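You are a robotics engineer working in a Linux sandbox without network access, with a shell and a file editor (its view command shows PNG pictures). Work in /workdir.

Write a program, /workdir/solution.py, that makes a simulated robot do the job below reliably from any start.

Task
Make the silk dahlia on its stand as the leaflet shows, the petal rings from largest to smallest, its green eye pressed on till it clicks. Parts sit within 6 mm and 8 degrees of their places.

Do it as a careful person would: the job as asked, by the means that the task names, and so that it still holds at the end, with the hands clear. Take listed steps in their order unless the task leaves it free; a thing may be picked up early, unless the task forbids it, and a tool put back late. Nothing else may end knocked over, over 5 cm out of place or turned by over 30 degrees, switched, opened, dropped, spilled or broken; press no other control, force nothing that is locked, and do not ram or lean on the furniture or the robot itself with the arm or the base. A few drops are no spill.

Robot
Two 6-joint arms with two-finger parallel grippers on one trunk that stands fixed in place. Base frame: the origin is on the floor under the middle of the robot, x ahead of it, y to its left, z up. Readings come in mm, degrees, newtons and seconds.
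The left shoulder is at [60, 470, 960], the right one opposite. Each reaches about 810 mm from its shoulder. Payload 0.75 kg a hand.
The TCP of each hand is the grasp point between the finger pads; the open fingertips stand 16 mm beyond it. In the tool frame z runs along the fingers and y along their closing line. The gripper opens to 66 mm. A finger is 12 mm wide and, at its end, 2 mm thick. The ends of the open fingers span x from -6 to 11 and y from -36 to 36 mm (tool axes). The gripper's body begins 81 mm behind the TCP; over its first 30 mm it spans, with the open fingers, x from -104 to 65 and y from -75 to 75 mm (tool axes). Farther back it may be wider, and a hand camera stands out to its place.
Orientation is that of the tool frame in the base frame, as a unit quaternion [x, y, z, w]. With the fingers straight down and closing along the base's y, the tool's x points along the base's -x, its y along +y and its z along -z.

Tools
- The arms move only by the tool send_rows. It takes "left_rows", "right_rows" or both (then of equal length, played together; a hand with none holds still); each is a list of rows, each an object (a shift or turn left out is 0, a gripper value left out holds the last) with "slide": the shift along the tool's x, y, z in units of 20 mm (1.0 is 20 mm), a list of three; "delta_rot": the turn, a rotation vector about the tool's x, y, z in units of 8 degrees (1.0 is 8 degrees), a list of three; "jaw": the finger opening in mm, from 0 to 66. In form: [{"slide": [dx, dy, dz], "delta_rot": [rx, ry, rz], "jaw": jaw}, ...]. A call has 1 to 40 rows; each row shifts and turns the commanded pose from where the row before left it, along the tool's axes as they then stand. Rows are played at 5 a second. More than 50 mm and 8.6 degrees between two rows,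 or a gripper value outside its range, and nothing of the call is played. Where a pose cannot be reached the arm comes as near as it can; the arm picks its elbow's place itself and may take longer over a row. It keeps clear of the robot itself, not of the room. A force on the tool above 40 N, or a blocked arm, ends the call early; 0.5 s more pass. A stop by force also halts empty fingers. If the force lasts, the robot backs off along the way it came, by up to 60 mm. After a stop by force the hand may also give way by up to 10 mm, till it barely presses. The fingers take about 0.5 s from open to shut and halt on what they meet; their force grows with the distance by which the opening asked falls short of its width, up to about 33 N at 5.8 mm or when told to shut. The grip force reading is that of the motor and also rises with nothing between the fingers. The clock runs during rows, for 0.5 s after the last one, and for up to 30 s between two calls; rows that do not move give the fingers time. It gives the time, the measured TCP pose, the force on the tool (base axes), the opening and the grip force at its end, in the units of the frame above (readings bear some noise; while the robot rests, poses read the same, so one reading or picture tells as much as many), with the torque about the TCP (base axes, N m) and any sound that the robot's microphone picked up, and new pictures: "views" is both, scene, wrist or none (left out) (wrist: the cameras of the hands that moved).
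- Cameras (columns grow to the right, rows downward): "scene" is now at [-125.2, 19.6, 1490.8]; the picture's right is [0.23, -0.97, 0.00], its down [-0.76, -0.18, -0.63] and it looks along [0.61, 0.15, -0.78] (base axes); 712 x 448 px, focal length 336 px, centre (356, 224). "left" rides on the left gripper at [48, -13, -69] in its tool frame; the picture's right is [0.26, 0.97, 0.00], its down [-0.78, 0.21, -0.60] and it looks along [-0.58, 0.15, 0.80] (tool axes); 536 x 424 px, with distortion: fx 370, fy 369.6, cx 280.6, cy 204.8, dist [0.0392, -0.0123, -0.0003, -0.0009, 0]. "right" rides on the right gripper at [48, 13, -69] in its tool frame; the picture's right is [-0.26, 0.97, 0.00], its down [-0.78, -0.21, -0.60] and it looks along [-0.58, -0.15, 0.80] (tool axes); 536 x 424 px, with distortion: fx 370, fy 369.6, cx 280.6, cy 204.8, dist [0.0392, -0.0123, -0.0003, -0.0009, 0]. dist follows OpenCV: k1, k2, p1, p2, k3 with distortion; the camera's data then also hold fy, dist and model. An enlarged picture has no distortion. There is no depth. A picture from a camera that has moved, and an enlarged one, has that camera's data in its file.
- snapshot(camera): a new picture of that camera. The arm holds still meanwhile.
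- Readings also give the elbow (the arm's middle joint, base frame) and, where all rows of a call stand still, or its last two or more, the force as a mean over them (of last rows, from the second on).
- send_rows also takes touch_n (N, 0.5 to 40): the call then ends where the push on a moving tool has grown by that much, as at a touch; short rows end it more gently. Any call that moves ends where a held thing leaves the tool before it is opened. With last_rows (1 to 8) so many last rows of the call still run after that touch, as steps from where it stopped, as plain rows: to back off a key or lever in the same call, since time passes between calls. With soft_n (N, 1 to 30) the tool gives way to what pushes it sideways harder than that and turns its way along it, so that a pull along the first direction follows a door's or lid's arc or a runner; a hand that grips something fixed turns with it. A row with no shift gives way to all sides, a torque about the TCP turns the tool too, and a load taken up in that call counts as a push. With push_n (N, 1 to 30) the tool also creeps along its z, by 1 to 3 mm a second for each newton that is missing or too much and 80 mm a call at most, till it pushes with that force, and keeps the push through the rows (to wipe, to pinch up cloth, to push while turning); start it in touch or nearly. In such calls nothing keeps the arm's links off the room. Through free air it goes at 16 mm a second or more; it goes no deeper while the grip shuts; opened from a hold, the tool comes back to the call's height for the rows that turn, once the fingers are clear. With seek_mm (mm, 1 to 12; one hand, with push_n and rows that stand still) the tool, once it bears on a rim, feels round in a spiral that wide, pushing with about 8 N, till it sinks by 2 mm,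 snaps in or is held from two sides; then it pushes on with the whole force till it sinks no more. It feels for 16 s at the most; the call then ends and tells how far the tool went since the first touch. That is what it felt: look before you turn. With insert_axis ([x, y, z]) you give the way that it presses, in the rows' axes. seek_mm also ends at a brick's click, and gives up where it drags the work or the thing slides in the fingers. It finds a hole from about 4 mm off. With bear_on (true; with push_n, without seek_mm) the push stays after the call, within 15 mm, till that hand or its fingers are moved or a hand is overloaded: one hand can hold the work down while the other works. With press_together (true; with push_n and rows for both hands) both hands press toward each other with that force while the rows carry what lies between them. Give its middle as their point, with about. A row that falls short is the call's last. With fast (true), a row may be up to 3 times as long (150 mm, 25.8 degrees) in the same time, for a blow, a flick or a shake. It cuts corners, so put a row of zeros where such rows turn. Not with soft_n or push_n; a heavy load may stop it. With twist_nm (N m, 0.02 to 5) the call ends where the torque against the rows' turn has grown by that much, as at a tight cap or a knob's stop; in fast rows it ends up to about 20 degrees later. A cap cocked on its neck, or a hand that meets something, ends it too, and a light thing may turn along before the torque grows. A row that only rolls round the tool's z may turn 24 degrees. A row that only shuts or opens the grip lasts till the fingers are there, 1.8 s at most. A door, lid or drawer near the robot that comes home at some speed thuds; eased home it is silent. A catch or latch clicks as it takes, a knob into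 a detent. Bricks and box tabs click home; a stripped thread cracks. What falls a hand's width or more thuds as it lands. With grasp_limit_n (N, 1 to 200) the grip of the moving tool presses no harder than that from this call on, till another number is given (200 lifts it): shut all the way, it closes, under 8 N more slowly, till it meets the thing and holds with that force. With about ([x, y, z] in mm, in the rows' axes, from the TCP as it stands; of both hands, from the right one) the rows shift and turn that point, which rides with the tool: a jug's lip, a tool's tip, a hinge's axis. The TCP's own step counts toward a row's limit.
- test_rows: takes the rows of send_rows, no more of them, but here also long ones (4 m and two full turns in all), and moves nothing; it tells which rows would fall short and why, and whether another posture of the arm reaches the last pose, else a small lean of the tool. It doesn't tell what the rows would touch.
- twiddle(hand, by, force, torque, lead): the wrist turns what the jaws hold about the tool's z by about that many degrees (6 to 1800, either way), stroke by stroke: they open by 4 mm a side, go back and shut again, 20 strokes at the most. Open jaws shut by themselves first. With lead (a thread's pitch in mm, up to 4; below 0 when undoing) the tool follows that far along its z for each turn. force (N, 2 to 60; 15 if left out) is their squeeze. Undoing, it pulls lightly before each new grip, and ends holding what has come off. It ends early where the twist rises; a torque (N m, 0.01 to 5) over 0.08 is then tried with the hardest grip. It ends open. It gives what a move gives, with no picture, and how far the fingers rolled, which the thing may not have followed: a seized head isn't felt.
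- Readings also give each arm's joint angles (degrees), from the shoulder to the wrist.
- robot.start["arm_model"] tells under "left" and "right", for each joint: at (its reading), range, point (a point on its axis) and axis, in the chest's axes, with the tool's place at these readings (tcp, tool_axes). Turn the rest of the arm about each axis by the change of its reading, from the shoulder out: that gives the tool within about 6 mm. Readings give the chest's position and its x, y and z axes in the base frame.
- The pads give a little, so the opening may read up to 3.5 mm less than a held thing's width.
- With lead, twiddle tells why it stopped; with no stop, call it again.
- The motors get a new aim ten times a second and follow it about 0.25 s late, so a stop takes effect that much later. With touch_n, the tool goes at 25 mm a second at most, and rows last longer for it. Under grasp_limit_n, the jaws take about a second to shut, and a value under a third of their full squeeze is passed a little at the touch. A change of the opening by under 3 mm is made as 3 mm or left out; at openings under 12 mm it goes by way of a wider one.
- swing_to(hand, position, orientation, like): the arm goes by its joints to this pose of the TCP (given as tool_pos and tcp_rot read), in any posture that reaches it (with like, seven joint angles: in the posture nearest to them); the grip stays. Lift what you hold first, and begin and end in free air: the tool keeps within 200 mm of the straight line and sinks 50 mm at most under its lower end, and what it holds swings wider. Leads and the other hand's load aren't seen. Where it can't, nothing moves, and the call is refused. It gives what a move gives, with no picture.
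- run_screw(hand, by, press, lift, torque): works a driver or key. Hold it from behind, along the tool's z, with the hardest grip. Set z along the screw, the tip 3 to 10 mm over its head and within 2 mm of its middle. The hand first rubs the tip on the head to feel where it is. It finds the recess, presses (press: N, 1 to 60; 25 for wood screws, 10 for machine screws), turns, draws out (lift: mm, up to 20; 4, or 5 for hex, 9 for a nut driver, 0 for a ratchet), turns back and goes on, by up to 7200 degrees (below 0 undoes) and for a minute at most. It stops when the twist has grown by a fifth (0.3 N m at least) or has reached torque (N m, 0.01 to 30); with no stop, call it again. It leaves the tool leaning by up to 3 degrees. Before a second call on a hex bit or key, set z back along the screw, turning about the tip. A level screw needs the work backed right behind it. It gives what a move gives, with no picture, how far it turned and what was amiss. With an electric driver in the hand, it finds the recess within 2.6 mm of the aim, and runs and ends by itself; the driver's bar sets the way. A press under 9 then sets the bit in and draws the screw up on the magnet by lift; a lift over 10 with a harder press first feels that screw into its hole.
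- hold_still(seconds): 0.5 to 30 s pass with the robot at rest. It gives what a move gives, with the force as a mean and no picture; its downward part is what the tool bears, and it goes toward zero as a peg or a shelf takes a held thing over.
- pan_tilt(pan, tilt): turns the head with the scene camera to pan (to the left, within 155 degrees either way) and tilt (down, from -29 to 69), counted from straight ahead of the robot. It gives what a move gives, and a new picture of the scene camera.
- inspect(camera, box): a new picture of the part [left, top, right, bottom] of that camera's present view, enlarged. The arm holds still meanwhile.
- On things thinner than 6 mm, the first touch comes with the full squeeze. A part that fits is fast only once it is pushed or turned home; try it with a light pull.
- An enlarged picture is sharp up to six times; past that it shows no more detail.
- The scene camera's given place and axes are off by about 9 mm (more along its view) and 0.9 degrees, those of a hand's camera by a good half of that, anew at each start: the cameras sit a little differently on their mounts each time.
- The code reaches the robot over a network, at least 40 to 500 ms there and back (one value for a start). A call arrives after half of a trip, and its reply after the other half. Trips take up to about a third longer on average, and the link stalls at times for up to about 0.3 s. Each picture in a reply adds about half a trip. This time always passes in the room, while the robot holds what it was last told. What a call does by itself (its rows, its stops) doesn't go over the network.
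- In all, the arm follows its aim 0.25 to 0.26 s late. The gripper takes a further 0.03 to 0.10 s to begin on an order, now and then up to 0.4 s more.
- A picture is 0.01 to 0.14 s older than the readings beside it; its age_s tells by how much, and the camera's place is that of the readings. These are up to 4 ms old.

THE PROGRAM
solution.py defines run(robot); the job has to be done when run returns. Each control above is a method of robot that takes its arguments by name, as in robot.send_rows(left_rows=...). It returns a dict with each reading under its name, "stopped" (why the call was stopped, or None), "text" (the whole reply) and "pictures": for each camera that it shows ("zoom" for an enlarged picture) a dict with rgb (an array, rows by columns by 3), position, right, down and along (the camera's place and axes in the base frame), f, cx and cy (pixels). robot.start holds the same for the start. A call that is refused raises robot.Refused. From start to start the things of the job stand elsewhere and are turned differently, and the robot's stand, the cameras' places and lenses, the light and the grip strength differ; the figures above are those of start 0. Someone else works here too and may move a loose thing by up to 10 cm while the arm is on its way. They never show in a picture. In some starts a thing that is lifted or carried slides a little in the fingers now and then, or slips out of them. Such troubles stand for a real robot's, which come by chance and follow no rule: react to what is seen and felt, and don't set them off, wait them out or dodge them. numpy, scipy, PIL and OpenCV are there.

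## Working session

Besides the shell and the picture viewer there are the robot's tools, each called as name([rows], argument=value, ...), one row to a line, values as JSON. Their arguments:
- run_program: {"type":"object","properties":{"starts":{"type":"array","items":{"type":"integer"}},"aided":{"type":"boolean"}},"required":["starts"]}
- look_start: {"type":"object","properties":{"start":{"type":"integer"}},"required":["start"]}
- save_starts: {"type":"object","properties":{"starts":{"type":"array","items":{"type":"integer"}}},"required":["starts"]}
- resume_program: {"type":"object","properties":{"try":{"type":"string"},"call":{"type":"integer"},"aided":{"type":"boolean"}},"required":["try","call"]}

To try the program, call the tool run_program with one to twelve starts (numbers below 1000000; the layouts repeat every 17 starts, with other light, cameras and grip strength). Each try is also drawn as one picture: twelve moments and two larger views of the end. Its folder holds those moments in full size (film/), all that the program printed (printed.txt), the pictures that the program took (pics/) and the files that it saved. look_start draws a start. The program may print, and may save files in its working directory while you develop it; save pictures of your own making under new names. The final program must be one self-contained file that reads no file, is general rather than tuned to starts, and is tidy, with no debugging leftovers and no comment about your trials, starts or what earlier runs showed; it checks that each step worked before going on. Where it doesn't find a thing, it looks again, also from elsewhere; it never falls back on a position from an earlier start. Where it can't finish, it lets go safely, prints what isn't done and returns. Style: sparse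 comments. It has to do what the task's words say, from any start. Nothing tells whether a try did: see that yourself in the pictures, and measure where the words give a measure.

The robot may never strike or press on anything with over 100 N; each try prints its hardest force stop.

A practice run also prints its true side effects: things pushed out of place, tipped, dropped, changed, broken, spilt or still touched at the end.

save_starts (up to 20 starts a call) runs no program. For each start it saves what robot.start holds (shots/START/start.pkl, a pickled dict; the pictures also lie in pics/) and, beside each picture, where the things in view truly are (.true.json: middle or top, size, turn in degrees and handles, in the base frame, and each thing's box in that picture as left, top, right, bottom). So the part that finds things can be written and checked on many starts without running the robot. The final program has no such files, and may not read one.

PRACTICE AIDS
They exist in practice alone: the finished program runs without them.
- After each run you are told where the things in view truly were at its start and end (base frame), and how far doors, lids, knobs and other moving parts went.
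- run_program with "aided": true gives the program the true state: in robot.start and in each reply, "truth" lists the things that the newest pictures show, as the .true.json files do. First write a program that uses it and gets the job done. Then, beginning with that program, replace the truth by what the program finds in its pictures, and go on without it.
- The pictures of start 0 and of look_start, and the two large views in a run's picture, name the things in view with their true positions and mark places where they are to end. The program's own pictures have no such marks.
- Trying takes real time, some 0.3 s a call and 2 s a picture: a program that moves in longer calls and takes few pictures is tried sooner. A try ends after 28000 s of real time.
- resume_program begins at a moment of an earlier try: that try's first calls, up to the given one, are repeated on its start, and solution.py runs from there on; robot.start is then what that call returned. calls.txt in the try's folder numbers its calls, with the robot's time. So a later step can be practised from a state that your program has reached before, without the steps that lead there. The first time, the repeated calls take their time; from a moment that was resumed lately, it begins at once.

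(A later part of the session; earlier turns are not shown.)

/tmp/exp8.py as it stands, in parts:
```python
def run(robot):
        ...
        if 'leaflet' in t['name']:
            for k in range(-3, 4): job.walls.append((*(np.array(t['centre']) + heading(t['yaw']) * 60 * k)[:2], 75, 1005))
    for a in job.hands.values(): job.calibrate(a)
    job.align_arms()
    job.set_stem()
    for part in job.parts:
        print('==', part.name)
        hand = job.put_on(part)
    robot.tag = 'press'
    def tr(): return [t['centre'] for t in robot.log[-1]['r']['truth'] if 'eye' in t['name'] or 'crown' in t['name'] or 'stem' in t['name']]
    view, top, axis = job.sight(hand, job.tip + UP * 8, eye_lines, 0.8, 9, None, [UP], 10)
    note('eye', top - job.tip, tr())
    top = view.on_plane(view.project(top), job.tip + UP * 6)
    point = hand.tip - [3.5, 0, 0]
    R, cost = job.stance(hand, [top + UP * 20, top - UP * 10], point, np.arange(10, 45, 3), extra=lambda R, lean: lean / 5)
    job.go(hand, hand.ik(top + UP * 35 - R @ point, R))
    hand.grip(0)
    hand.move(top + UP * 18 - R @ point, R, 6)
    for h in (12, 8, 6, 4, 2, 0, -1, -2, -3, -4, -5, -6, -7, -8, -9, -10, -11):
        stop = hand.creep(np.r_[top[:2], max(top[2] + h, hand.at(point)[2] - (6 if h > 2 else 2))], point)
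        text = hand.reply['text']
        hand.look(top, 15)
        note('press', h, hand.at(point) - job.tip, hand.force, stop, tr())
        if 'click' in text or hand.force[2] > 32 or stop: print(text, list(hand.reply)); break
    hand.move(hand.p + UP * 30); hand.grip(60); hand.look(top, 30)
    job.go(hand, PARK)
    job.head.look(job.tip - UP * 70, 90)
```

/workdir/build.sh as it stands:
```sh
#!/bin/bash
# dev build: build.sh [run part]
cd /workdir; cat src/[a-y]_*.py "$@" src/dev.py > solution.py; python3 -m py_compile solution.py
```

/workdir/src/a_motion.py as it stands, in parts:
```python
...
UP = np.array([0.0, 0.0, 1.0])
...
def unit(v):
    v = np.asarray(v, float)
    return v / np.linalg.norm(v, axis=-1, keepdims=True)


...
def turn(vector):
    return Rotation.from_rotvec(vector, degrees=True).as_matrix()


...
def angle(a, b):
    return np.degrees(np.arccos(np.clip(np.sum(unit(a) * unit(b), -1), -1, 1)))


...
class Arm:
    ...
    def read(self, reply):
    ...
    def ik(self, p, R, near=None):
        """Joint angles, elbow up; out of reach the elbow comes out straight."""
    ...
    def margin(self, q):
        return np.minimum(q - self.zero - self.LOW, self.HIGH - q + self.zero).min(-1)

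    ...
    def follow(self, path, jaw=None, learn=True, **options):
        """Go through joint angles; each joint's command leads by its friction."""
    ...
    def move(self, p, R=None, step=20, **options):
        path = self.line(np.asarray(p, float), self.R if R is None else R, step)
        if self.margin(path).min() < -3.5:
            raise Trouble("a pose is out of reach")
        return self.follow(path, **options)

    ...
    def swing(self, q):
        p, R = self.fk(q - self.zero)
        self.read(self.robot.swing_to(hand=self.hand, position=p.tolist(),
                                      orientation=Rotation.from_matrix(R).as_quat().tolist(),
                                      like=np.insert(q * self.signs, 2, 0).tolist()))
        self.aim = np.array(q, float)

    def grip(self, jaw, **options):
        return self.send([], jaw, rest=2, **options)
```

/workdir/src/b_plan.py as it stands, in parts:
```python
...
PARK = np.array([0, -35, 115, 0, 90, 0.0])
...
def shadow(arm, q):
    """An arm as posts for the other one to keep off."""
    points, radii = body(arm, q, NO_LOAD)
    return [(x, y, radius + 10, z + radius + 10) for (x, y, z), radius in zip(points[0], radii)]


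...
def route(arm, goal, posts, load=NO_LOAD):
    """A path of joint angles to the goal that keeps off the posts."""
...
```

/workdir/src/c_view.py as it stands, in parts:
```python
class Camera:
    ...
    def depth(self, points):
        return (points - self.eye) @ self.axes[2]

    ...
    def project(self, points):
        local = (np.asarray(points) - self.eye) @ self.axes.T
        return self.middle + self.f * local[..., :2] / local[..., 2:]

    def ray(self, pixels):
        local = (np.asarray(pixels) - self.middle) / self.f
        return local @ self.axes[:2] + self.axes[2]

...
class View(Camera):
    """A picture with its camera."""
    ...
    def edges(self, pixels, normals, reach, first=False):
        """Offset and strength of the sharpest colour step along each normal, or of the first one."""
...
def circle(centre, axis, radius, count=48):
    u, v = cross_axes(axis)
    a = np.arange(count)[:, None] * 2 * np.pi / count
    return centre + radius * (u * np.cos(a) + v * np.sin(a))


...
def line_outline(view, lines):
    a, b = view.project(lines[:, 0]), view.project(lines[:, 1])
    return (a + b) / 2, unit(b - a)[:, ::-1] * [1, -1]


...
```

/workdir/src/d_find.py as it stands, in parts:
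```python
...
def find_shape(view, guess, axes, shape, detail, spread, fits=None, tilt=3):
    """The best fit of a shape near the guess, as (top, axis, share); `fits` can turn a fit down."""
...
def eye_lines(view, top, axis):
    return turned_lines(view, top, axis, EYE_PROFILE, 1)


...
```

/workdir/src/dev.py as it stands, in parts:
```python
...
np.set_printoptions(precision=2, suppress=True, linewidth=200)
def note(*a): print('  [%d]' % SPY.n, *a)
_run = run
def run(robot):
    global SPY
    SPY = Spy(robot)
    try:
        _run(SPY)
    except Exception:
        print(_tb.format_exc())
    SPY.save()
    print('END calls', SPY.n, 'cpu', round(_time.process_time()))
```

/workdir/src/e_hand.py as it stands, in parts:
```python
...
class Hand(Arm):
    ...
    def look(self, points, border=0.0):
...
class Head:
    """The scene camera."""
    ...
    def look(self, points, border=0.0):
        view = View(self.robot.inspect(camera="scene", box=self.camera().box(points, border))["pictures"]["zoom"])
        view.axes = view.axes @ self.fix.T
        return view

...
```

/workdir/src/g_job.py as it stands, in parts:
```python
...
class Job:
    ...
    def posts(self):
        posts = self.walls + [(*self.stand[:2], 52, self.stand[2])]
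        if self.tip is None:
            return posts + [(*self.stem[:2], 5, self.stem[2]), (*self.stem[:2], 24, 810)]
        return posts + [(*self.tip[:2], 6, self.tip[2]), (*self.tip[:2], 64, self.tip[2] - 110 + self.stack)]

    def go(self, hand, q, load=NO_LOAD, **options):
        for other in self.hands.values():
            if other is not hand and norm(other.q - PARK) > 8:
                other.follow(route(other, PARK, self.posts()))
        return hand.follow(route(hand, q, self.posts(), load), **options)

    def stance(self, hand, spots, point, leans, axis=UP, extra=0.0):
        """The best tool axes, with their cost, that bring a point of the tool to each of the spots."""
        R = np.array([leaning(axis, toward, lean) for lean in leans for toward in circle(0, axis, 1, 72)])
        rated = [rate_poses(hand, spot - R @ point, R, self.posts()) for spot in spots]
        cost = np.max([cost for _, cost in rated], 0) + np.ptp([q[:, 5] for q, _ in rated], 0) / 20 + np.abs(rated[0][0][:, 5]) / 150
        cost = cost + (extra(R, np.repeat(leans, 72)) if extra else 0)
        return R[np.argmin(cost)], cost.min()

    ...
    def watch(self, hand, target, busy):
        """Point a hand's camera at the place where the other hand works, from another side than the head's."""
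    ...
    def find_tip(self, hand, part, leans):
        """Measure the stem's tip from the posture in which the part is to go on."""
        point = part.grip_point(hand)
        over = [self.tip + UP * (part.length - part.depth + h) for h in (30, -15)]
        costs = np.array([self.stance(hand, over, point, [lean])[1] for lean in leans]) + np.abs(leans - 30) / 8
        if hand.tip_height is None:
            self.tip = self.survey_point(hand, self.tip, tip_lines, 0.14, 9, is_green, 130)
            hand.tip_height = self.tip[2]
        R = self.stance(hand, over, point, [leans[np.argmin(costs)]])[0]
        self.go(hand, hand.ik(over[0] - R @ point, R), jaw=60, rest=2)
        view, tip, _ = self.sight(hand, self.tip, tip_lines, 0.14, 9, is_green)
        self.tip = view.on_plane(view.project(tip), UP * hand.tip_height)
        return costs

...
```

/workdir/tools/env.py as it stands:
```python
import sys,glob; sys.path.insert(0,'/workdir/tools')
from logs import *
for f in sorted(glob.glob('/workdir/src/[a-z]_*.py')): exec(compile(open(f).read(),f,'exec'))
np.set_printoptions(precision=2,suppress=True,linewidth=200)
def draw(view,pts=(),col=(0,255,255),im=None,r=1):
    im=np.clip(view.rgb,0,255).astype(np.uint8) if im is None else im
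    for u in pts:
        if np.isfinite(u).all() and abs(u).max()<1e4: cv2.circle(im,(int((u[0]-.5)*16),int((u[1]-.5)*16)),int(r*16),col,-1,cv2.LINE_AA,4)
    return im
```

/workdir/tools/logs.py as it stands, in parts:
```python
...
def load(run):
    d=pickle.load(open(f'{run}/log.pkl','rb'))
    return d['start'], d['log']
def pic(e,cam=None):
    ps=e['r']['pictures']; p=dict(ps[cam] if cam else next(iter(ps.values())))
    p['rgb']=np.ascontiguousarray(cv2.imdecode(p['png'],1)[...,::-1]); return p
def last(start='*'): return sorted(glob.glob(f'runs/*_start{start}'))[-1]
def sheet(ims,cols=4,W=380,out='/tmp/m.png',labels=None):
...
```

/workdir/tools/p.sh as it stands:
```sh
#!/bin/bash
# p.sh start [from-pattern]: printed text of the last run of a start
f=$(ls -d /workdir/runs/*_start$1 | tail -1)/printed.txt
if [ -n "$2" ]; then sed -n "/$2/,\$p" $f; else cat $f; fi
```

```bash
cd /workdir && tools/p.sh 9 "== first" | cut -c1-190
```

```text
== first leaf collar
   crossing [456.95 -11.12 921.66] miss 0.25 angle 27 [-0.08 -0.22 -0.15]
   located [ 518.13 -206.68  764.03] tilt 0.7 agree 0.2
  [163] at [-0.24 -0.7   0.44] up -0.5 [-2.8 -1.   1.2] True tilt 1 lean 30 cost 2.1
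  [165] in hand [ 2.39  0.23 10.55] lean 29.8 side 0.5 mark 0.77 11.9
  [167] in hand [ 2.35  0.23 10.59] lean 30.7 side 1.3 mark 0.80 11.7
  [169] in hand [ 2.48  0.28 10.29] lean 30.6 side 0.4 mark 0.90 11.7
  [174] in hand [ 2.38  0.24 10.5 ] lean 32.0 side 0.8 mark 0.87 11.7
  [175] hover [ 0.25 -0.41  0.5 ] [2.4 2.  2.1] tilt 1.7
  [180] on [ 0.26 -0.27 -5.98] [1.2 0.7 1.6]
  [187] down [ -0.24  -0.37 -44.78] [0.7 0.4 0.8] True tip [ 0.38  0.44 -0.37] share 0.95
== second leaf collar
   located [ 584.14 -208.81  763.93] tilt 0.8 agree 0.3
  [211] at [-0.46 -0.91  1.35] up -1.4 [-0.1  0.4  1.1] True tilt 1 lean 30 cost 2.4
  [213] in hand [ 3.3   0.22 10.01] lean 29.3 side 1.1 mark 0.92 11.5
  [215] in hand [ 3.3   0.23 10.  ] lean 29.7 side 1.0 mark 0.93 11.5
  [218] in hand [3.34 0.25 9.88] lean 29.8 side 1.1 mark 0.83 11.5
  [223] in hand [ 3.28  0.22 10.01] lean 30.6 side 1.4 mark 0.85 11.5
  [223] hover [-0.4  -0.35  3.98] [6.  6.  1.2] tilt 0.9
  [228] on [ 1.37  0.42 -4.77] [6.2 4.6 1. ]
  [235] down [ -0.97  -0.89 -46.1 ] [2.2 1.8 2. ] True tip [-0.64 -0.42 -0.09] share 0.95
== calyx
   located [ 450.24 -165.18  759.44] tilt 1.4 agree 1.0
  [260] at [-0.32 -0.56  2.31] up -2.2 [-6.2 -2.8  2.3] True tilt 1 lean 30 cost 2.8
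  [262] in hand [3.46 0.18 8.62] lean 28.9 side -1.1 mark 0.88 13.0
  [264] in hand [3.52 0.22 8.52] lean 29.2 side 0.5 mark 0.87 13.0
  [266] in hand [3.51 0.23 8.46] lean 29.9 side 0.4 mark 0.78 13.0
  [271] in hand [3.41 0.2  8.67] lean 29.3 side 0.2 mark 0.81 13.0
  [271] hover [-0.5  -0.3   2.29] [7.5 7.1 1.2] tilt 0.9
  [276] on [-0.29 -0.29 -7.08] [ 0.2 -0.5 -1.9]
  [283] down [  0.35   0.31 -40.66] [1.2 0.2 1.7] True tip [ 0.86  0.63 -0.06] share 0.96
== 124 mm ring
   crossing [456.89 -10.37 920.74] miss 0.02 angle 22 [ 0.14 -0.01  0.79]
   located [547.83 390.14 754.22] tilt 1.9 agree 3.5
  [310] at [-0.05  0.25  0.73] up -0.7 [-3.7  0.2  1.2] True tilt 1 lean 30 cost 3.5
  [312] in hand [ 1.79  0.02 12.35] lean 30.5 side -2.2 mark 0.87 13.0
  [314] in hand [ 1.81  0.01 12.29] lean 30.0 side -1.2 mark 0.91 13.0
  [317] in hand [ 1.87 -0.03 12.09] lean 29.5 side -1.7 mark 0.70 12.8
  [322] in hand [ 1.78  0.01 12.26] lean 30.5 side -1.3 mark 0.75 12.8
  [328] hover [ 0.04  0.89 -2.35] [-1.1  1.   0.1] tilt 1.5
  [333] on [ 0.12 -0.5  -4.8 ] [ 0.   1.2 -0.1]
  [340] down [  0.17   0.06 -44.89] [ 0.  -0.9  1.5] True tip [ 0.71  0.67 -0.78] share 0.99
== 110 mm ring
   located [396.01 239.83 755.54] tilt 0.5 agree 0.5
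  [365] at [-0.38 -0.3   1.38] up -1.4 [-1.9  1.6  2.2] True tilt 0 lean 30 cost 2.8
  [367] in hand [ 2.84  0.05 11.86] lean 29.1 side 0.5 mark 0.94 13.0
  [369] in hand [ 2.87  0.02 11.8 ] lean 29.0 side -0.3 mark 0.94 13.0
  [371] in hand [ 2.82  0.02 11.76] lean 29.6 side 0.1 mark 0.70 12.8
  [376] in hand [ 2.78  0.03 11.84] lean 29.7 side -0.0 mark 0.81 12.8
  [380] hover [-0.55  0.07  1.97] [ 2.7 -5.1 -1.5] tilt 0.7
  [385] on [ 0.33  0.3  -5.54] [ 3.9 -5.9 -1.5]
  [392] down [ -0.14  -0.22 -43.91] [ 0.2 -1.1  1.2] True tip [ 0.19  0.26 -0.4 ] share 0.96
== 96 mm ring
   located [365.79 430.24 756.63] tilt 0.1 agree 0.3
  [413] at [-0.12  0.09 -0.6 ] up 0.5 [-1.8 -0.1  0.8] True tilt 0 lean 30 cost 2.7
  [415] in hand [ 2.37  0.09 13.48] lean 30.2 side -0.9 mark 0.82 13.0
  [417] in hand [ 2.51  0.02 13.19] lean 30.8 side -1.8 mark 0.76 13.0
  [420] in hand [ 2.37  0.07 13.33] lean 31.1 side -1.0 mark 0.79 13.0
  [425] in hand [ 2.36  0.07 13.35] lean 31.4 side -0.8 mark 0.79 13.0
  [428] hover [-0.1  -0.16  4.28] [ 0.4 -0.2 -1.2] tilt 0.8
  [433] on [ -1.79   0.22 -10.02] [ 4.1 -8.4  0.1]
  [440] down [  0.2   -0.89 -41.44] [1.2 0.  1.7] True tip [ 0.34  0.1  -0.66] share 0.93
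== 82 mm ring
   located [579.05 256.82 754.58] tilt 1.2 agree 0.3
  [462] at [-0.35  1.19  0.47] up -0.6 [-1.2  0.8  2.4] True tilt 1 lean 30 cost 3.9
  [464] in hand [ 2.35 -0.03 12.37] lean 29.9 side 0.0 mark 0.88 12.8
  [466] in hand [ 2.4  -0.05 12.28] lean 29.9 side -0.3 mark 0.90 12.8
  [469] in hand [ 2.33 -0.04 12.36] lean 30.4 side -0.6 mark 0.74 12.8
  [474] in hand [ 2.33 -0.03 12.37] lean 30.5 side -0.1 mark 0.79 12.8
  [475] hover [ 0.25 -0.12  7.68] [-0.9  3.2 -2.1] tilt 0.1
  [480] on [-0.91  0.38 -7.55] [ 5.6 -8.8 -0.4]
  [486] down [ -0.14   0.27 -35.91] [ 1.6 -2.3  1.6] True tip [ 0.29  0.42 -0.63] share 0.80
== 62 mm ring
   located [ 331.58 -149.32  756.45] tilt 0.3 agree 0.6
  [511] at [-0.31  0.07  1.31] up -1.3 [-1.3 -0.8  1.5] True tilt 0 lean 30 cost 1.6
  [513] in hand [-1.8   0.78 22.18] lean 29.9 side -2.0 mark 1.00 61.2
  [515] in hand [-1.76  0.8  22.12] lean 29.6 side -1.8 mark 1.00 61.2
  [517] in hand [-1.83  0.81 22.06] lean 29.7 side -1.7 mark 1.00 61.2
  [522] in hand [-1.79  0.81 21.97] lean 30.3 side -2.5 mark 0.98 61.2
  [524] hover [0.3  0.34 1.85] [5.1 7.3 0.4] tilt 0.4
  [529] on [ 0.15 -0.41 -3.52] [3.7 3.5 0.7]
  [534] down [  0.02  -0.   -27.  ] [1.8 2.4 2.3] True tip [ 0.06  0.34 -0.58] share 0.97
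== 48 mm ring
   located [ 603.49 -356.91  754.05] tilt 0.5 agree 0.7
  [556] at [-0.99  0.12  1.4 ] up -1.7 [-0.6 -0.3  1.1] True tilt 1 lean 30 cost 2.2
  [558] in hand [-1.21  0.28 20.05] lean 30.0 side 0.0 mark 1.00 45.2
  [560] in hand [-1.14  0.31 19.9 ] lean 30.0 side 0.2 mark 1.00 45.2
  [563] in hand [-1.21  0.31 19.91] lean 29.6 side 0.5 mark 1.00 45.2
  [568] in hand [-1.2   0.31 19.89] lean 30.1 side -0.0 mark 1.00 45.2
  [568] hover [-0.44 -0.34  5.28] [ 6.8  5.1 -0.2] tilt 0.6
  [573] on [-0.62  0.12 -4.35] [5.1 3.3 0.9]
  [576] down [  0.26  -0.15 -17.91] [7.3 5.3 0. ] True tip [ 0.25 -0.18 -0.02] share 0.90
== stamen crown
   located [ 389.35 -348.91  755.55] tilt 0.5 agree 0.2
  [598] at [-0.29  0.01  2.13] up -2.0 [-3.1 -0.6  0.5] True tilt 0 lean 30 cost 2.4
  [600] in hand [ 3.14  0.21 16.76] lean 29.5 side -0.5 mark 0.90 27.7
  [602] in hand [ 3.19  0.23 16.64] lean 29.5 side 0.2 mark 0.85 27.7
  [604] in hand [ 3.15  0.25 16.59] lean 29.4 side 0.2 mark 0.65 27.7
  [609] in hand [ 3.11  0.22 16.66] lean 29.2 side -0.6 mark 0.67 27.7
  [612] hover [-0.05  0.02  3.34] [ 1.8  2.9 -0.7] tilt 0.4
  [617] on [ 0.16  0.71 -4.37] [3.5 7.  1.2]
  [619] down [ 0.97 -0.75 -9.94] [ 2.1  4.2 -0.4] True tip [ 0.57 -0.71 -0.04] share 0.92
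== eye
   located [ 356.8  -234.89  760.19] tilt 1.5 agree 7.6
  [642] at [ 0.35 -0.12  1.35] up -1.2 [1.  0.5 0.5] True tilt 3 lean 18 cost 5.3
  [644] in hand [3.88 0.25 7.06] lean 17.4 side 1.7 mark 1.00 15.1
   sight eye_lines [ 358.95 -230.97  787.41] tilt 2.5 share 0.61 depth 87
  [646] in hand [ 3.75 -0.01  7.29] lean 17.8 side -0.3 mark 1.00 15.1
   sight eye_lines [457.76  -9.5  975.33] tilt 3.5 share 0.56 depth 87
  [648] in hand [3.58 0.31 7.3 ] lean 17.1 side 2.9 mark 1.00 15.1
Traceback (most recent call last):
  File "solution.py", line 1193, in run
    _run(SPY)
    ~~~~^^^^^
  File "solution.py", line 1143, in run
    hand = job.put_on(part)
  File "solution.py", line 1111, in put_on
    end = self.thread(hand, part)
  File "solution.py", line 1091, in thread
    hand.move(self.tip + UP * 20 - R @ end, R, 6)
    ~~~~~~~~~^^^^^^^^^^^^^^^^^^^^^^^^^^^^^^^^^^^^
  File "solution.py", line 210, in move
    raise Trouble("a pose is out of reach")
<run_path>.Trouble: a pose is out of reach

END calls 648 cpu 35
```

```bash
cd /workdir && cat > /tmp/e.py <<'EOF'
exec(open('/workdir/tools/env.py').read())
s,L=load('runs/031_start9')
ims=[];lab=[]
for e in L:
    if e['r']['pictures'] and (e['n']>=622 or e['n'] in (190,238,286,343,443,537,579)):
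        ims.append(pic(e)['rgb']); lab.append(e['n'])
sheet(ims,5,290,labels=lab); print(lab)
EOF
python3 /tmp/e.py
```

```text
[623, 626, 628, 629, 631, 632, 635, 644, 646, 648]
```

View /tmp/m.png

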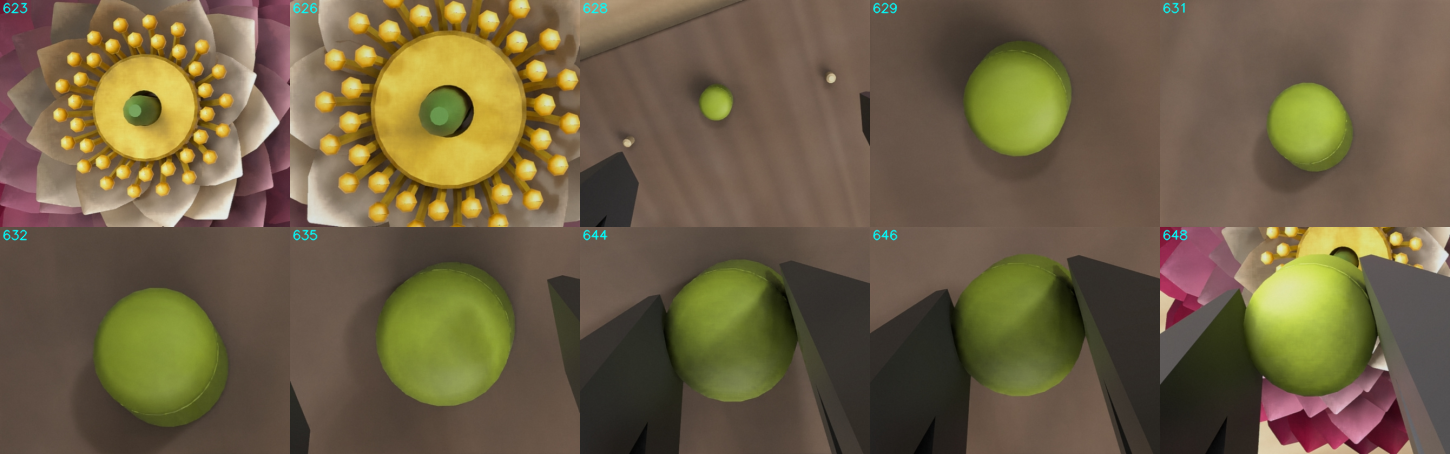

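```bash
cd /workdir && python3 - <<'EOF'
s=open('src/a_motion.py').read()
s=s.replace("if self.margin(path).min() < -3.5:","if self.margin(path).min() < min(self.margin(self.q), 0) - 3.5:")
open('src/a_motion.py','w').write(s)
s=open('src/dev.py').read()
s=s.replace("def note(*a): print('  [%d]' % SPY.n, *a)","_F = open('notes.txt', 'w')\n_print = print\ndef print(*a): _print(*a, file=_F, flush=True)\ndef note(*a): print('  [%d]' % SPY.n, *a)")
s=s.replace("        print(_tb.format_exc())","        print(_tb.format_exc()); _print(_tb.format_exc()[-300:])")
open('src/dev.py','w').write(s)
s=open('src/g_job.py').read()
s=s.replace("for h in (30, -15)]","for h in (40, -15)]")
open('src/g_job.py','w').write(s)
s=open('/tmp/exp8.py').read()
s=s.replace("    robot.tag = 'press'\n","""    robot.tag = 'press'
    other = job.hands['left']
""").replace("    hand.grip(0)\n","    hand.grip(0)\n    job.watch(other, top, hand)\n").replace("hand.look(top, 15)","other.look(top, 20)").replace("    job.go(hand, PARK)\n","    other.look(top, 15)\n    other.follow(route(other, PARK, job.posts() + shadow(hand, hand.q)))\n    job.go(hand, PARK)\n")
open('/tmp/exp8.py','w').write(s)
EOF
sed -i 's/printed.txt/notes.txt/' tools/p.sh; ./build.sh /tmp/exp8.py
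```

```text
(no output)
```

run_program(starts=[9], aided=true)

```text
start 9: the program ran to its end; ended at 942 s after 651 calls; force stops 0; side effects: dahlia button is still touched; picture: runs/032_start9/film.png
truly, at the start (base frame, mm): flower stand middle [457.0, -10.0, 760.0], turned 129.0 degrees; dahlia stem middle [558.0, -321.0, 837.0], turned -91.0 degrees; dahlia leaf collar middle [521.0, -202.0, 757.0], turned -91.0 degrees; dahlia leaf collar middle [588.0, -203.0, 757.0], turned -91.0 degrees; dahlia calyx middle [453.0, -161.0, 754.0], turned -91.0 degrees; petal ring middle [547.0, 394.0, 754.0], turned -87.0 degrees; petal ring middle [397.0, 243.0, 758.0], turned -65.0 degrees; petal ring middle [367.0, 434.0, 760.0], turned -52.0 degrees; petal ring middle [580.0, 260.0, 761.0], turned 171.0 degrees; petal ring middle [336.0, -147.0, 762.0], turned 101.0 degrees; petal ring middle [608.0, -351.0, 760.0], turned -51.0 degrees; stamen crown middle [394.0, -346.0, 755.0], turned -153.0 degrees; flower eye middle [361.0, -231.0, 755.0], turned 22.0 degrees; dahlia trimmings board middle [472.0, -241.0, 757.0], turned -91.0 degrees; dahlia parts board middle [468.0, 334.0, 747.0], turned -87.0 degrees
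truly, at the end (base frame, mm): flower stand middle [457.0, -10.0, 760.0], turned 129.0 degrees; dahlia leaf collar middle [458.0, -8.0, 811.0], turned -101.0 degrees; dahlia leaf collar middle [458.0, -9.0, 829.0], turned -64.0 degrees; dahlia calyx middle [458.0, -8.0, 844.0], turned -133.0 degrees; petal ring middle [458.0, -8.0, 856.0], turned -8.0 degrees; petal ring middle [458.0, -8.0, 869.0], turned 128.0 degrees; petal ring middle [458.0, -7.0, 881.0], turned 103.0 degrees; petal ring middle [458.0, -7.0, 891.0], turned -143.0 degrees; petal ring middle [458.0, -7.0, 900.0], turned -63.0 degrees; petal ring middle [458.0, -7.0, 907.0], turned 101.0 degrees; stamen crown middle [458.0, -7.0, 911.0], turned 109.0 degrees; flower eye middle [458.0, -7.0, 934.0], turned -93.0 degrees; dahlia trimmings board middle [472.0, -241.0, 757.0], turned -91.0 degrees; dahlia leaflet middle [780.0, 40.0, 873.0], turned -80.0 degrees; dahlia parts board middle [467.0, 335.0, 747.0], turned -87.0 degrees
and, spot, eye_lines, 0.8, spread, None, [axis], 10)
                      ~~~~~~~~~~^^^^^^^^^^^^^^^^^^^^^^^^^^^^^^^^^^^^^^^^^^^^^^^^^^^^^^
  File "solution.py", line 871, in sight
    raise Trouble("something is not where it was expected")
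<run_path>.Trouble: something is not where it was expected
```

```bash
cd /workdir; tools/p.sh 9 "== eye" | cut -c1-250
```

```text
== eye
   located [ 357.33 -234.66  759.55] tilt 1.2 agree 2.2
  [640] at [-0.    0.22  2.8 ] up -2.7 [ 0.7 -1.2  1.2] True tilt 1 lean 18 cost 5.6
  [642] in hand [4.58 0.76 5.16] lean 23.6 side 3.7 mark 1.00 15.3
  [644] in hand [4.73 0.76 5.29] lean 25.5 side 3.7 mark 1.00 15.3
  [646] in hand [4.12 0.59 5.19] lean 20.7 side 2.5 mark 1.00 15.3
   sight eye_lines [458.47 -11.91 936.54] tilt 6.7 share 0.38 depth 87
Traceback (most recent call last):
  File "solution.py", line 1200, in run
    _run(SPY)
    ~~~~^^^^^
  File "solution.py", line 1143, in run
    hand = job.put_on(part)
  File "solution.py", line 1111, in put_on
    end = self.thread(hand, part)
  File "solution.py", line 1093, in thread
    end, now = self.in_hand(hand)
               ~~~~~~~~~~~~^^^^^^
  File "solution.py", line 1063, in in_hand
    poses, mark = self.hub(hand, part, hand.at(top), hand.R @ axis, 6, 28)
                  ~~~~~~~~^^^^^^^^^^^^^^^^^^^^^^^^^^^^^^^^^^^^^^^^^^^^^^^^
  File "solution.py", line 998, in hub
    view, top, axis = self.sight(hand, spot, eye_lines, 0.8, spread, None, [axis], 10)
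                      ~~~~~~~~~~^^^^^^^^^^^^^^^^^^^^^^^^^^^^^^^^^^^^^^^^^^^^^^^^^^^^^^
  File "solution.py", line 871, in sight
    raise Trouble("something is not where it was expected")
<run_path>.Trouble: something is not where it was expected

END calls 651 cpu 38
```

```bash
cd /workdir && cat > /tmp/e.py <<'EOF'
exec(open('/workdir/tools/env.py').read())
ims=[];lab=[]
for run,ns in (('runs/031_start9',(632,)),('runs/032_start9',(630,642,646,651))):
    s,L=load(run)
    for e in L:
        if e['r']['pictures'] and e['n'] in ns:
            ims.append(pic(e)['rgb']); lab.append(e['n'])
s,L=load('runs/013_start1')
for e in L:
    if e['r']['pictures'] and e['tag'] and 'eye' in str(e['tag']): ims.append(pic(e)['rgb']); lab.append(e['n'])
sheet(ims[:8],4,370,labels=lab); print(lab)
EOF
python3 /tmp/e.py
```

```text
[632, 642, 646, 651]
```

View /tmp/m.png

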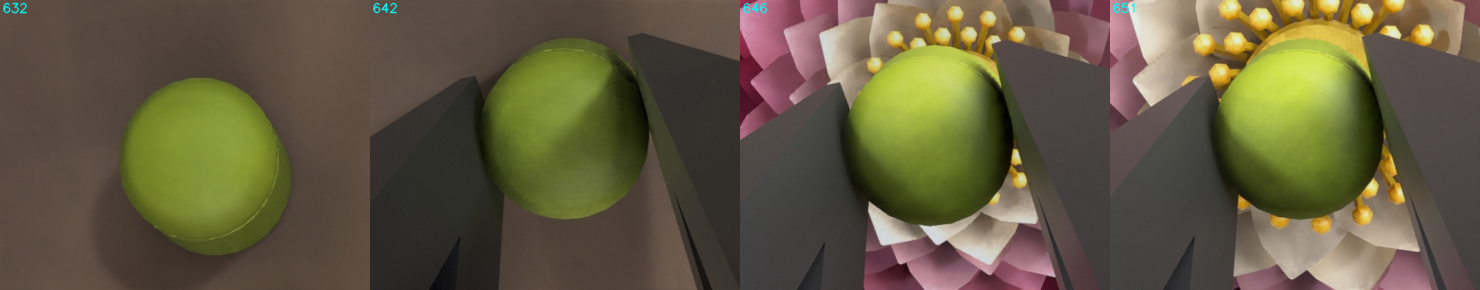

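```bash
cd /workdir && cat > /tmp/exp9.py <<'EOF'


def run(robot):
    job = Job(robot)
    for a in job.hands.values(): a.swing(PARK)
    job.head = Head(robot); T = robot.log[-1]['r']['truth']
    def get(k, size=None): return [np.array(t['centre']) for t in T if k in t['name'] and (size is None or t['size'][0] == size)]
    job.stand = get('stand')[0] + UP * 20; job.stem = get('stem')[0] + UP * 89
    eye = get('eye')[0]
    hand = job.hands['right']
    point = hand.seat[0] + unit(hand.tip - hand.seat[0] + [8, 0, 0]) * 190
    for lean in (30, 0, -20, -35, -42):
        R, cost = job.stance(hand, [eye], point, [lean])
        note(lean, cost)
        if np.isinf(cost): continue
        job.go(hand, hand.ik(eye - R @ point, R), jaw=66, rest=2)
        view = hand.look(eye, 30)
        hsv = cv2.cvtColor(view.rgb.astype(np.uint8), cv2.COLOR_RGB2HSV)
        m = (hsv[..., 0] > 28) & (hsv[..., 0] < 45) & (hsv[..., 1] > 130)
        lab, n = ndimage.label(m)
        k = np.argmax(np.bincount(lab.ravel())[1:]) + 1
        c = np.array(ndimage.center_of_mass(lab == k))[::-1]
        hand.look(view.eye + view.ray(c) * view.depth(eye), 5)
    job.go(hand, PARK)
EOF
./build.sh /tmp/exp9.py
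```

```text
(no output)
```

run_program(starts=[9,1], aided=true)

```text
start 9: the program ran to its end; ended at 27 s after 19 calls; force stops 0; side effects: none; picture: runs/033_start9/film.png
truly, at the start (base frame, mm): flower stand middle [457.0, -10.0, 760.0], turned 129.0 degrees; dahlia stem middle [558.0, -321.0, 837.0], turned -91.0 degrees; dahlia leaf collar middle [521.0, -202.0, 757.0], turned -91.0 degrees; dahlia leaf collar middle [588.0, -203.0, 757.0], turned -91.0 degrees; dahlia calyx middle [453.0, -161.0, 754.0], turned -91.0 degrees; petal ring middle [547.0, 394.0, 754.0], turned -87.0 degrees; petal ring middle [397.0, 243.0, 758.0], turned -65.0 degrees; petal ring middle [367.0, 434.0, 760.0], turned -52.0 degrees; petal ring middle [580.0, 260.0, 761.0], turned 171.0 degrees; petal ring middle [336.0, -147.0, 762.0], turned 101.0 degrees; petal ring middle [608.0, -351.0, 760.0], turned -51.0 degrees; stamen crown middle [394.0, -346.0, 755.0], turned -153.0 degrees; flower eye middle [361.0, -231.0, 755.0], turned 22.0 degrees; dahlia trimmings board middle [472.0, -241.0, 757.0], turned -91.0 degrees; dahlia parts board middle [468.0, 334.0, 747.0], turned -87.0 degrees
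truly, at the end (base frame, mm): flower stand middle [457.0, -10.0, 760.0], turned 129.0 degrees; dahlia stem middle [558.0, -321.0, 837.0], turned -91.0 degrees; dahlia leaf collar middle [521.0, -202.0, 757.0], turned -91.0 degrees; dahlia leaf collar middle [588.0, -203.0, 757.0], turned -91.0 degrees; dahlia calyx middle [453.0, -161.0, 754.0], turned -91.0 degrees; petal ring middle [547.0, 394.0, 754.0], turned -87.0 degrees; petal ring middle [397.0, 243.0, 758.0], turned -65.0 degrees; petal ring middle [367.0, 434.0, 760.0], turned -52.0 degrees; petal ring middle [580.0, 260.0, 761.0], turned 171.0 degrees; petal ring middle [336.0, -147.0, 762.0], turned 101.0 degrees; petal ring middle [608.0, -351.0, 760.0], turned -51.0 degrees; stamen crown middle [394.0, -346.0, 755.0], turned -153.0 degrees; flower eye middle [361.0, -231.0, 755.0], turned 22.0 degrees; dahlia parts board middle [468.0, 334.0, 747.0], turned -87.0 degrees

start 1: the program ran to its end; ended at 31 s after 19 calls; force stops 0; side effects: none; picture: runs/033_start1/film.png
truly, at the start (base frame, mm): flower stand middle [397.0, -22.0, 760.0], turned 150.0 degrees; dahlia stem middle [570.0, -413.0, 837.0], turned -90.0 degrees; dahlia leaf collar middle [532.0, -295.0, 757.0], turned -90.0 degrees; dahlia leaf collar middle [599.0, -295.0, 757.0], turned -90.0 degrees; dahlia calyx middle [464.0, -254.0, 754.0], turned -90.0 degrees; petal ring middle [564.0, 324.0, 754.0], turned -108.0 degrees; petal ring middle [366.0, 146.0, 758.0], turned -164.0 degrees; petal ring middle [299.0, 351.0, 757.0], turned -160.0 degrees; petal ring middle [561.0, 175.0, 761.0], turned -135.0 degrees; petal ring middle [349.0, -265.0, 762.0], turned 27.0 degrees; petal ring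 middle [418.0, -447.0, 760.0], turned 105.0 degrees; stamen crown middle [523.0, -434.0, 755.0], turned 156.0 degrees; flower eye middle [593.0, -478.0, 747.0], turned -56.0 degrees; dahlia trimmings board middle [483.0, -334.0, 757.0], turned -90.0 degrees; dahlia parts board middle [452.0, 232.0, 747.0], turned -93.0 degrees
truly, at the end (base frame, mm): flower stand middle [397.0, -22.0, 760.0], turned 150.0 degrees; dahlia stem middle [570.0, -413.0, 837.0], turned -90.0 degrees; dahlia leaf collar middle [532.0, -295.0, 757.0], turned -90.0 degrees; dahlia leaf collar middle [599.0, -295.0, 757.0], turned -90.0 degrees; dahlia calyx middle [464.0, -254.0, 754.0], turned -90.0 degrees; petal ring middle [564.0, 324.0, 754.0], turned -108.0 degrees; petal ring middle [366.0, 146.0, 758.0], turned -164.0 degrees; petal ring middle [299.0, 351.0, 757.0], turned -160.0 degrees; petal ring middle [561.0, 175.0, 761.0], turned -135.0 degrees; petal ring middle [349.0, -265.0, 762.0], turned 27.0 degrees; petal ring middle [418.0, -447.0, 760.0], turned 105.0 degrees; stamen crown middle [523.0, -434.0, 755.0], turned 156.0 degrees; flower eye middle [593.0, -478.0, 747.0], turned -56.0 degrees; dahlia trimmings board middle [483.0, -334.0, 757.0], turned -90.0 degrees
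```

```bash
cd /workdir && cat > /tmp/e.py <<'EOF'
exec(open('/workdir/tools/env.py').read())
ims=[];lab=[]
for run in (last(9),last(1)):
    s,L=load(run)
    P=[e for e in L if e['call']=='inspect'][1::2]
    for e in P:
        p=pic(e); ims.append(p['rgb'][60:-60,110:-110]); lab.append('%d %.0f'%(e['n'],angle(p['along'],-UP)))
sheet(ims,5,290,labels=lab); print(lab)
EOF
python3 /tmp/e.py
```

```text
['6 11', '9 37', '12 56', '15 71', '18 77', '6 10', '9 37', '12 56', '15 71', '18 78']
```

View /tmp/m.png

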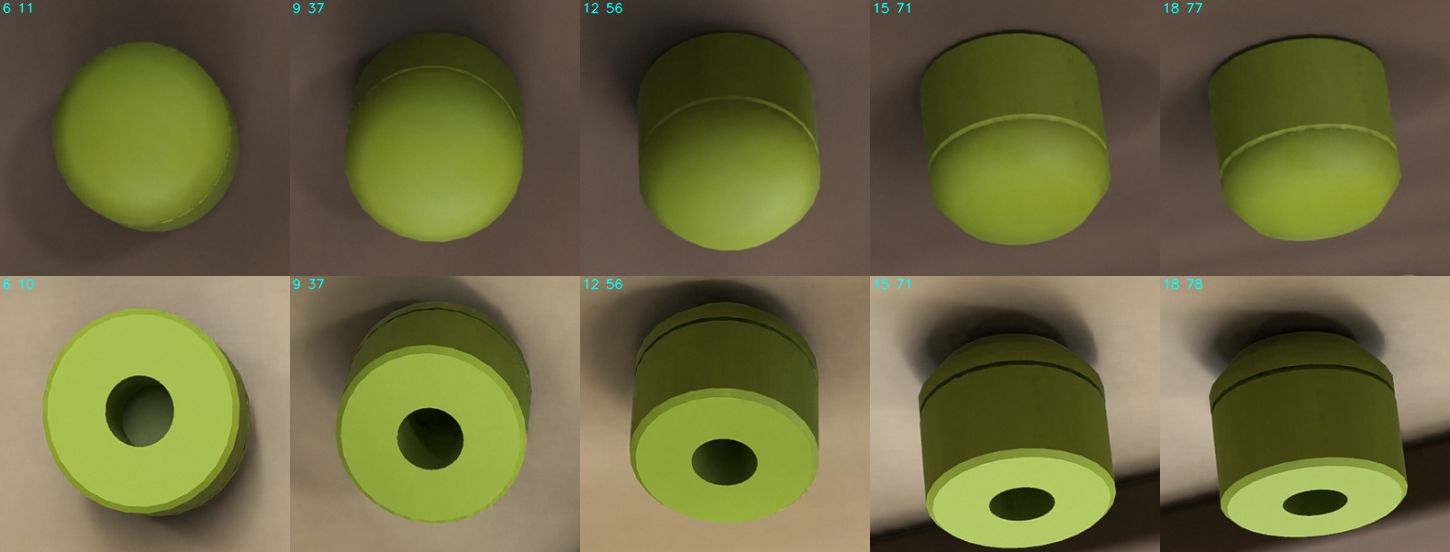

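```bash
cd /workdir && cat > /tmp/e.py <<'EOF'
exec(open('/workdir/tools/env.py').read())
V=[]
for run,sg in ((last(9),1),(last(1),-1)):
    s,L=load(run)
    for e in [e for e in L if e['call']=='inspect'][1::2]:
        v=View(pic(e)); rgb=v.rgb
        m=(rgb[...,1]>rgb[...,0]*1.03)&(rgb[...,1]>rgb[...,2]*1.6)
        lab,n=ndimage.label(m); k=np.argmax(np.bincount(lab.ravel())[1:])+1; m=ndimage.binary_fill_holes(lab==k)
        c=max(cv2.findContours(m.astype(np.uint8),0,1)[0],key=len)[:,0]+.5
        ang=np.arange(72)*np.pi/36; N=np.c_[np.cos(ang),np.sin(ang)]
        P=c[np.argmax(c@N.T,0)]
        off,st=v.edges(P,N,3); sup=np.sum(P*N,1)+off
        ctr=c.mean(0); V.append((v,N,sup,st,v.eye+v.ray(ctr)*185,UP*sg))
def prof(x): return [(0.3,0),(3,x[0]),(x[1],x[2]),(x[3],x[4]),(8,x[5]),(8,13.4),(7.4,14)]
def err(x):
    out=[]
    for i,(v,N,sup,st,c,ax) in enumerate(V):
        y=x[6+5*i:11+5*i]; a=turn([y[3],y[4],0])@ax; top=c+y[:3]+a*7
        C=np.vstack([circle(top-a*d,a,r,96) for r,d in prof(x)])
        out.append(((v.project(C)@N.T).max(0)-sup)*(st>1)); out.append(y[3:]/4)
    return np.concatenate(out)
x=np.r_[.3,5.5,1.5,7.3,3.5,5,np.zeros(50)]
r=least_squares(err,x,loss='soft_l1',f_scale=.5); print(np.round(prof(r.x),2).tolist(), np.median(abs(r.fun)), r.x[6:].reshape(-1,5)[:,3:].T)
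EOF
python3 /tmp/e.py
```

```text
[[0.3, 0.0], [3.0, 0.34], [6.2, 1.43], [7.94, 3.65], [8.0, 4.66], [8.0, 13.4], [7.4, 14.0]] 0.35969669009102745 [[ 0.33  0.77  2.52  1.28  1.48  6.42  3.08  4.12 -2.65 -3.51]
 [-0.88  1.81 -0.59 -0.89 -1.11  5.98  2.43 -2.39  3.73  3.44]]
```

```bash
cd /workdir && sed -i 's/^EYE_PROFILE = .*/EYE_PROFILE = ((3, 0.3), (6.2, 1.4), (8, 3.7), (8, 13.4), (7.4, 14))/' src/d_find.py && cat > /tmp/e.py <<'EOF'
exec(open('/workdir/tools/env.py').read())
ims=[]
for run,ns in (('runs/031_start9',(644,646,648)),('runs/032_start9',(642,644,646,651))):
    s,L=load(run)
    for e in L:
        if e['n'] in ns:
            v=View(pic(e)); r=L[e['n']-2]['r'] if 'right_tool_pos' not in e['r'] else e['r']
            R=Rotation.from_quat(r['right_tcp_rot']).as_matrix(); p=np.array(r['right_tool_pos'])
            for tilt in (3,10):
                g=v.eye+v.ray(v.size/2)*87; ax=R@[np.sin(.32),0,-np.cos(.32)]
                top,axis,share=find_shape(v,g,[ax],eye_lines,0.8,6,None,tilt)
                a=R.T@axis; print(e['n'],tilt,R.T@(top-axis*14-p),np.degrees([np.arctan2(a[0],-a[2]),a[1]]),'%.2f'%share)
            ims.append(draw(v,line_outline(v,eye_lines(v,top,axis))[0]))
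sheet(ims,4,370)
EOF
python3 /tmp/e.py
```

```text
644 3 [ 1.31 -1.5  21.47] [22.24  3.01] 0.69
644 10 [ 1.23 -1.65 21.41] [22.91  4.04] 0.65
646 3 [ 2.16 -0.34 21.63] [16.63 -3.36] 0.79
646 10 [ 2.15 -0.34 21.64] [16.61 -3.38] 0.79
648 3 [ 2.04 -1.09 21.51] [16.88 -2.77] 0.75
648 10 [ 2.03 -1.1  21.52] [16.83 -2.73] 0.73
642 3 [ 1.   -1.64 19.4 ] [23.38  3.57] 0.74
642 10 [ 0.84 -1.64 19.3 ] [24.59  3.62] 0.74
644 3 [ 2.3  -1.14 19.83] [16.62  1.24] 0.82
644 10 [ 2.3  -1.14 19.82] [16.63  1.25] 0.82
646 3 [ 2.04 -1.3  20.23] [16.44  1.27] 0.72
646 10 [ 2.03 -1.3  20.24] [16.42  1.23] 0.72
651 3 [ 1.67 -0.02 25.81] [16.22 -1.77] 0.42
651 10 [ 1.78  0.01 25.48] [17.22 -1.5 ] 0.46
```

View /tmp/m.png

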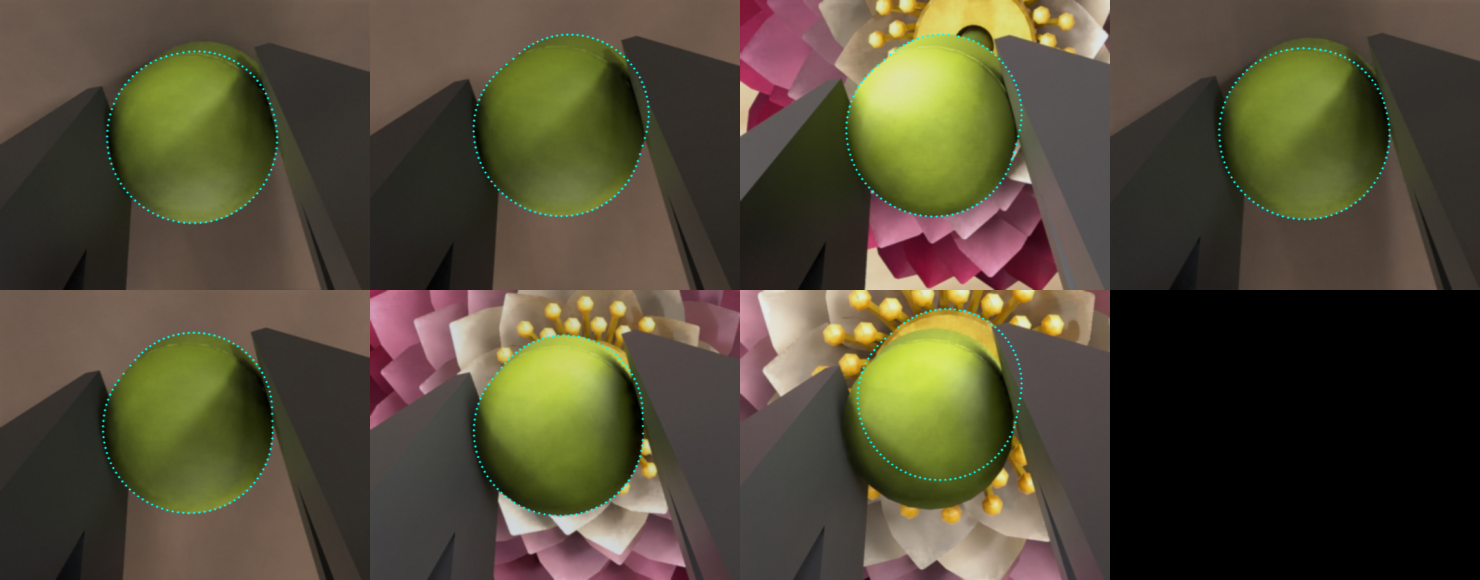

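```bash
cd /workdir && cat > /tmp/e.py <<'EOF'
exec(open('/workdir/tools/env.py').read())
ims=[]
for n in list(range(19))+[35]:
    s=pickle.load(open(f'shots/{n}/start.pkl','rb'))
    ims.append(s['pictures']['scene']['rgb'])
sheet(ims,4,360,labels=list(range(19))+[35])
EOF
python3 /tmp/e.py
```

```text
(no output)
```

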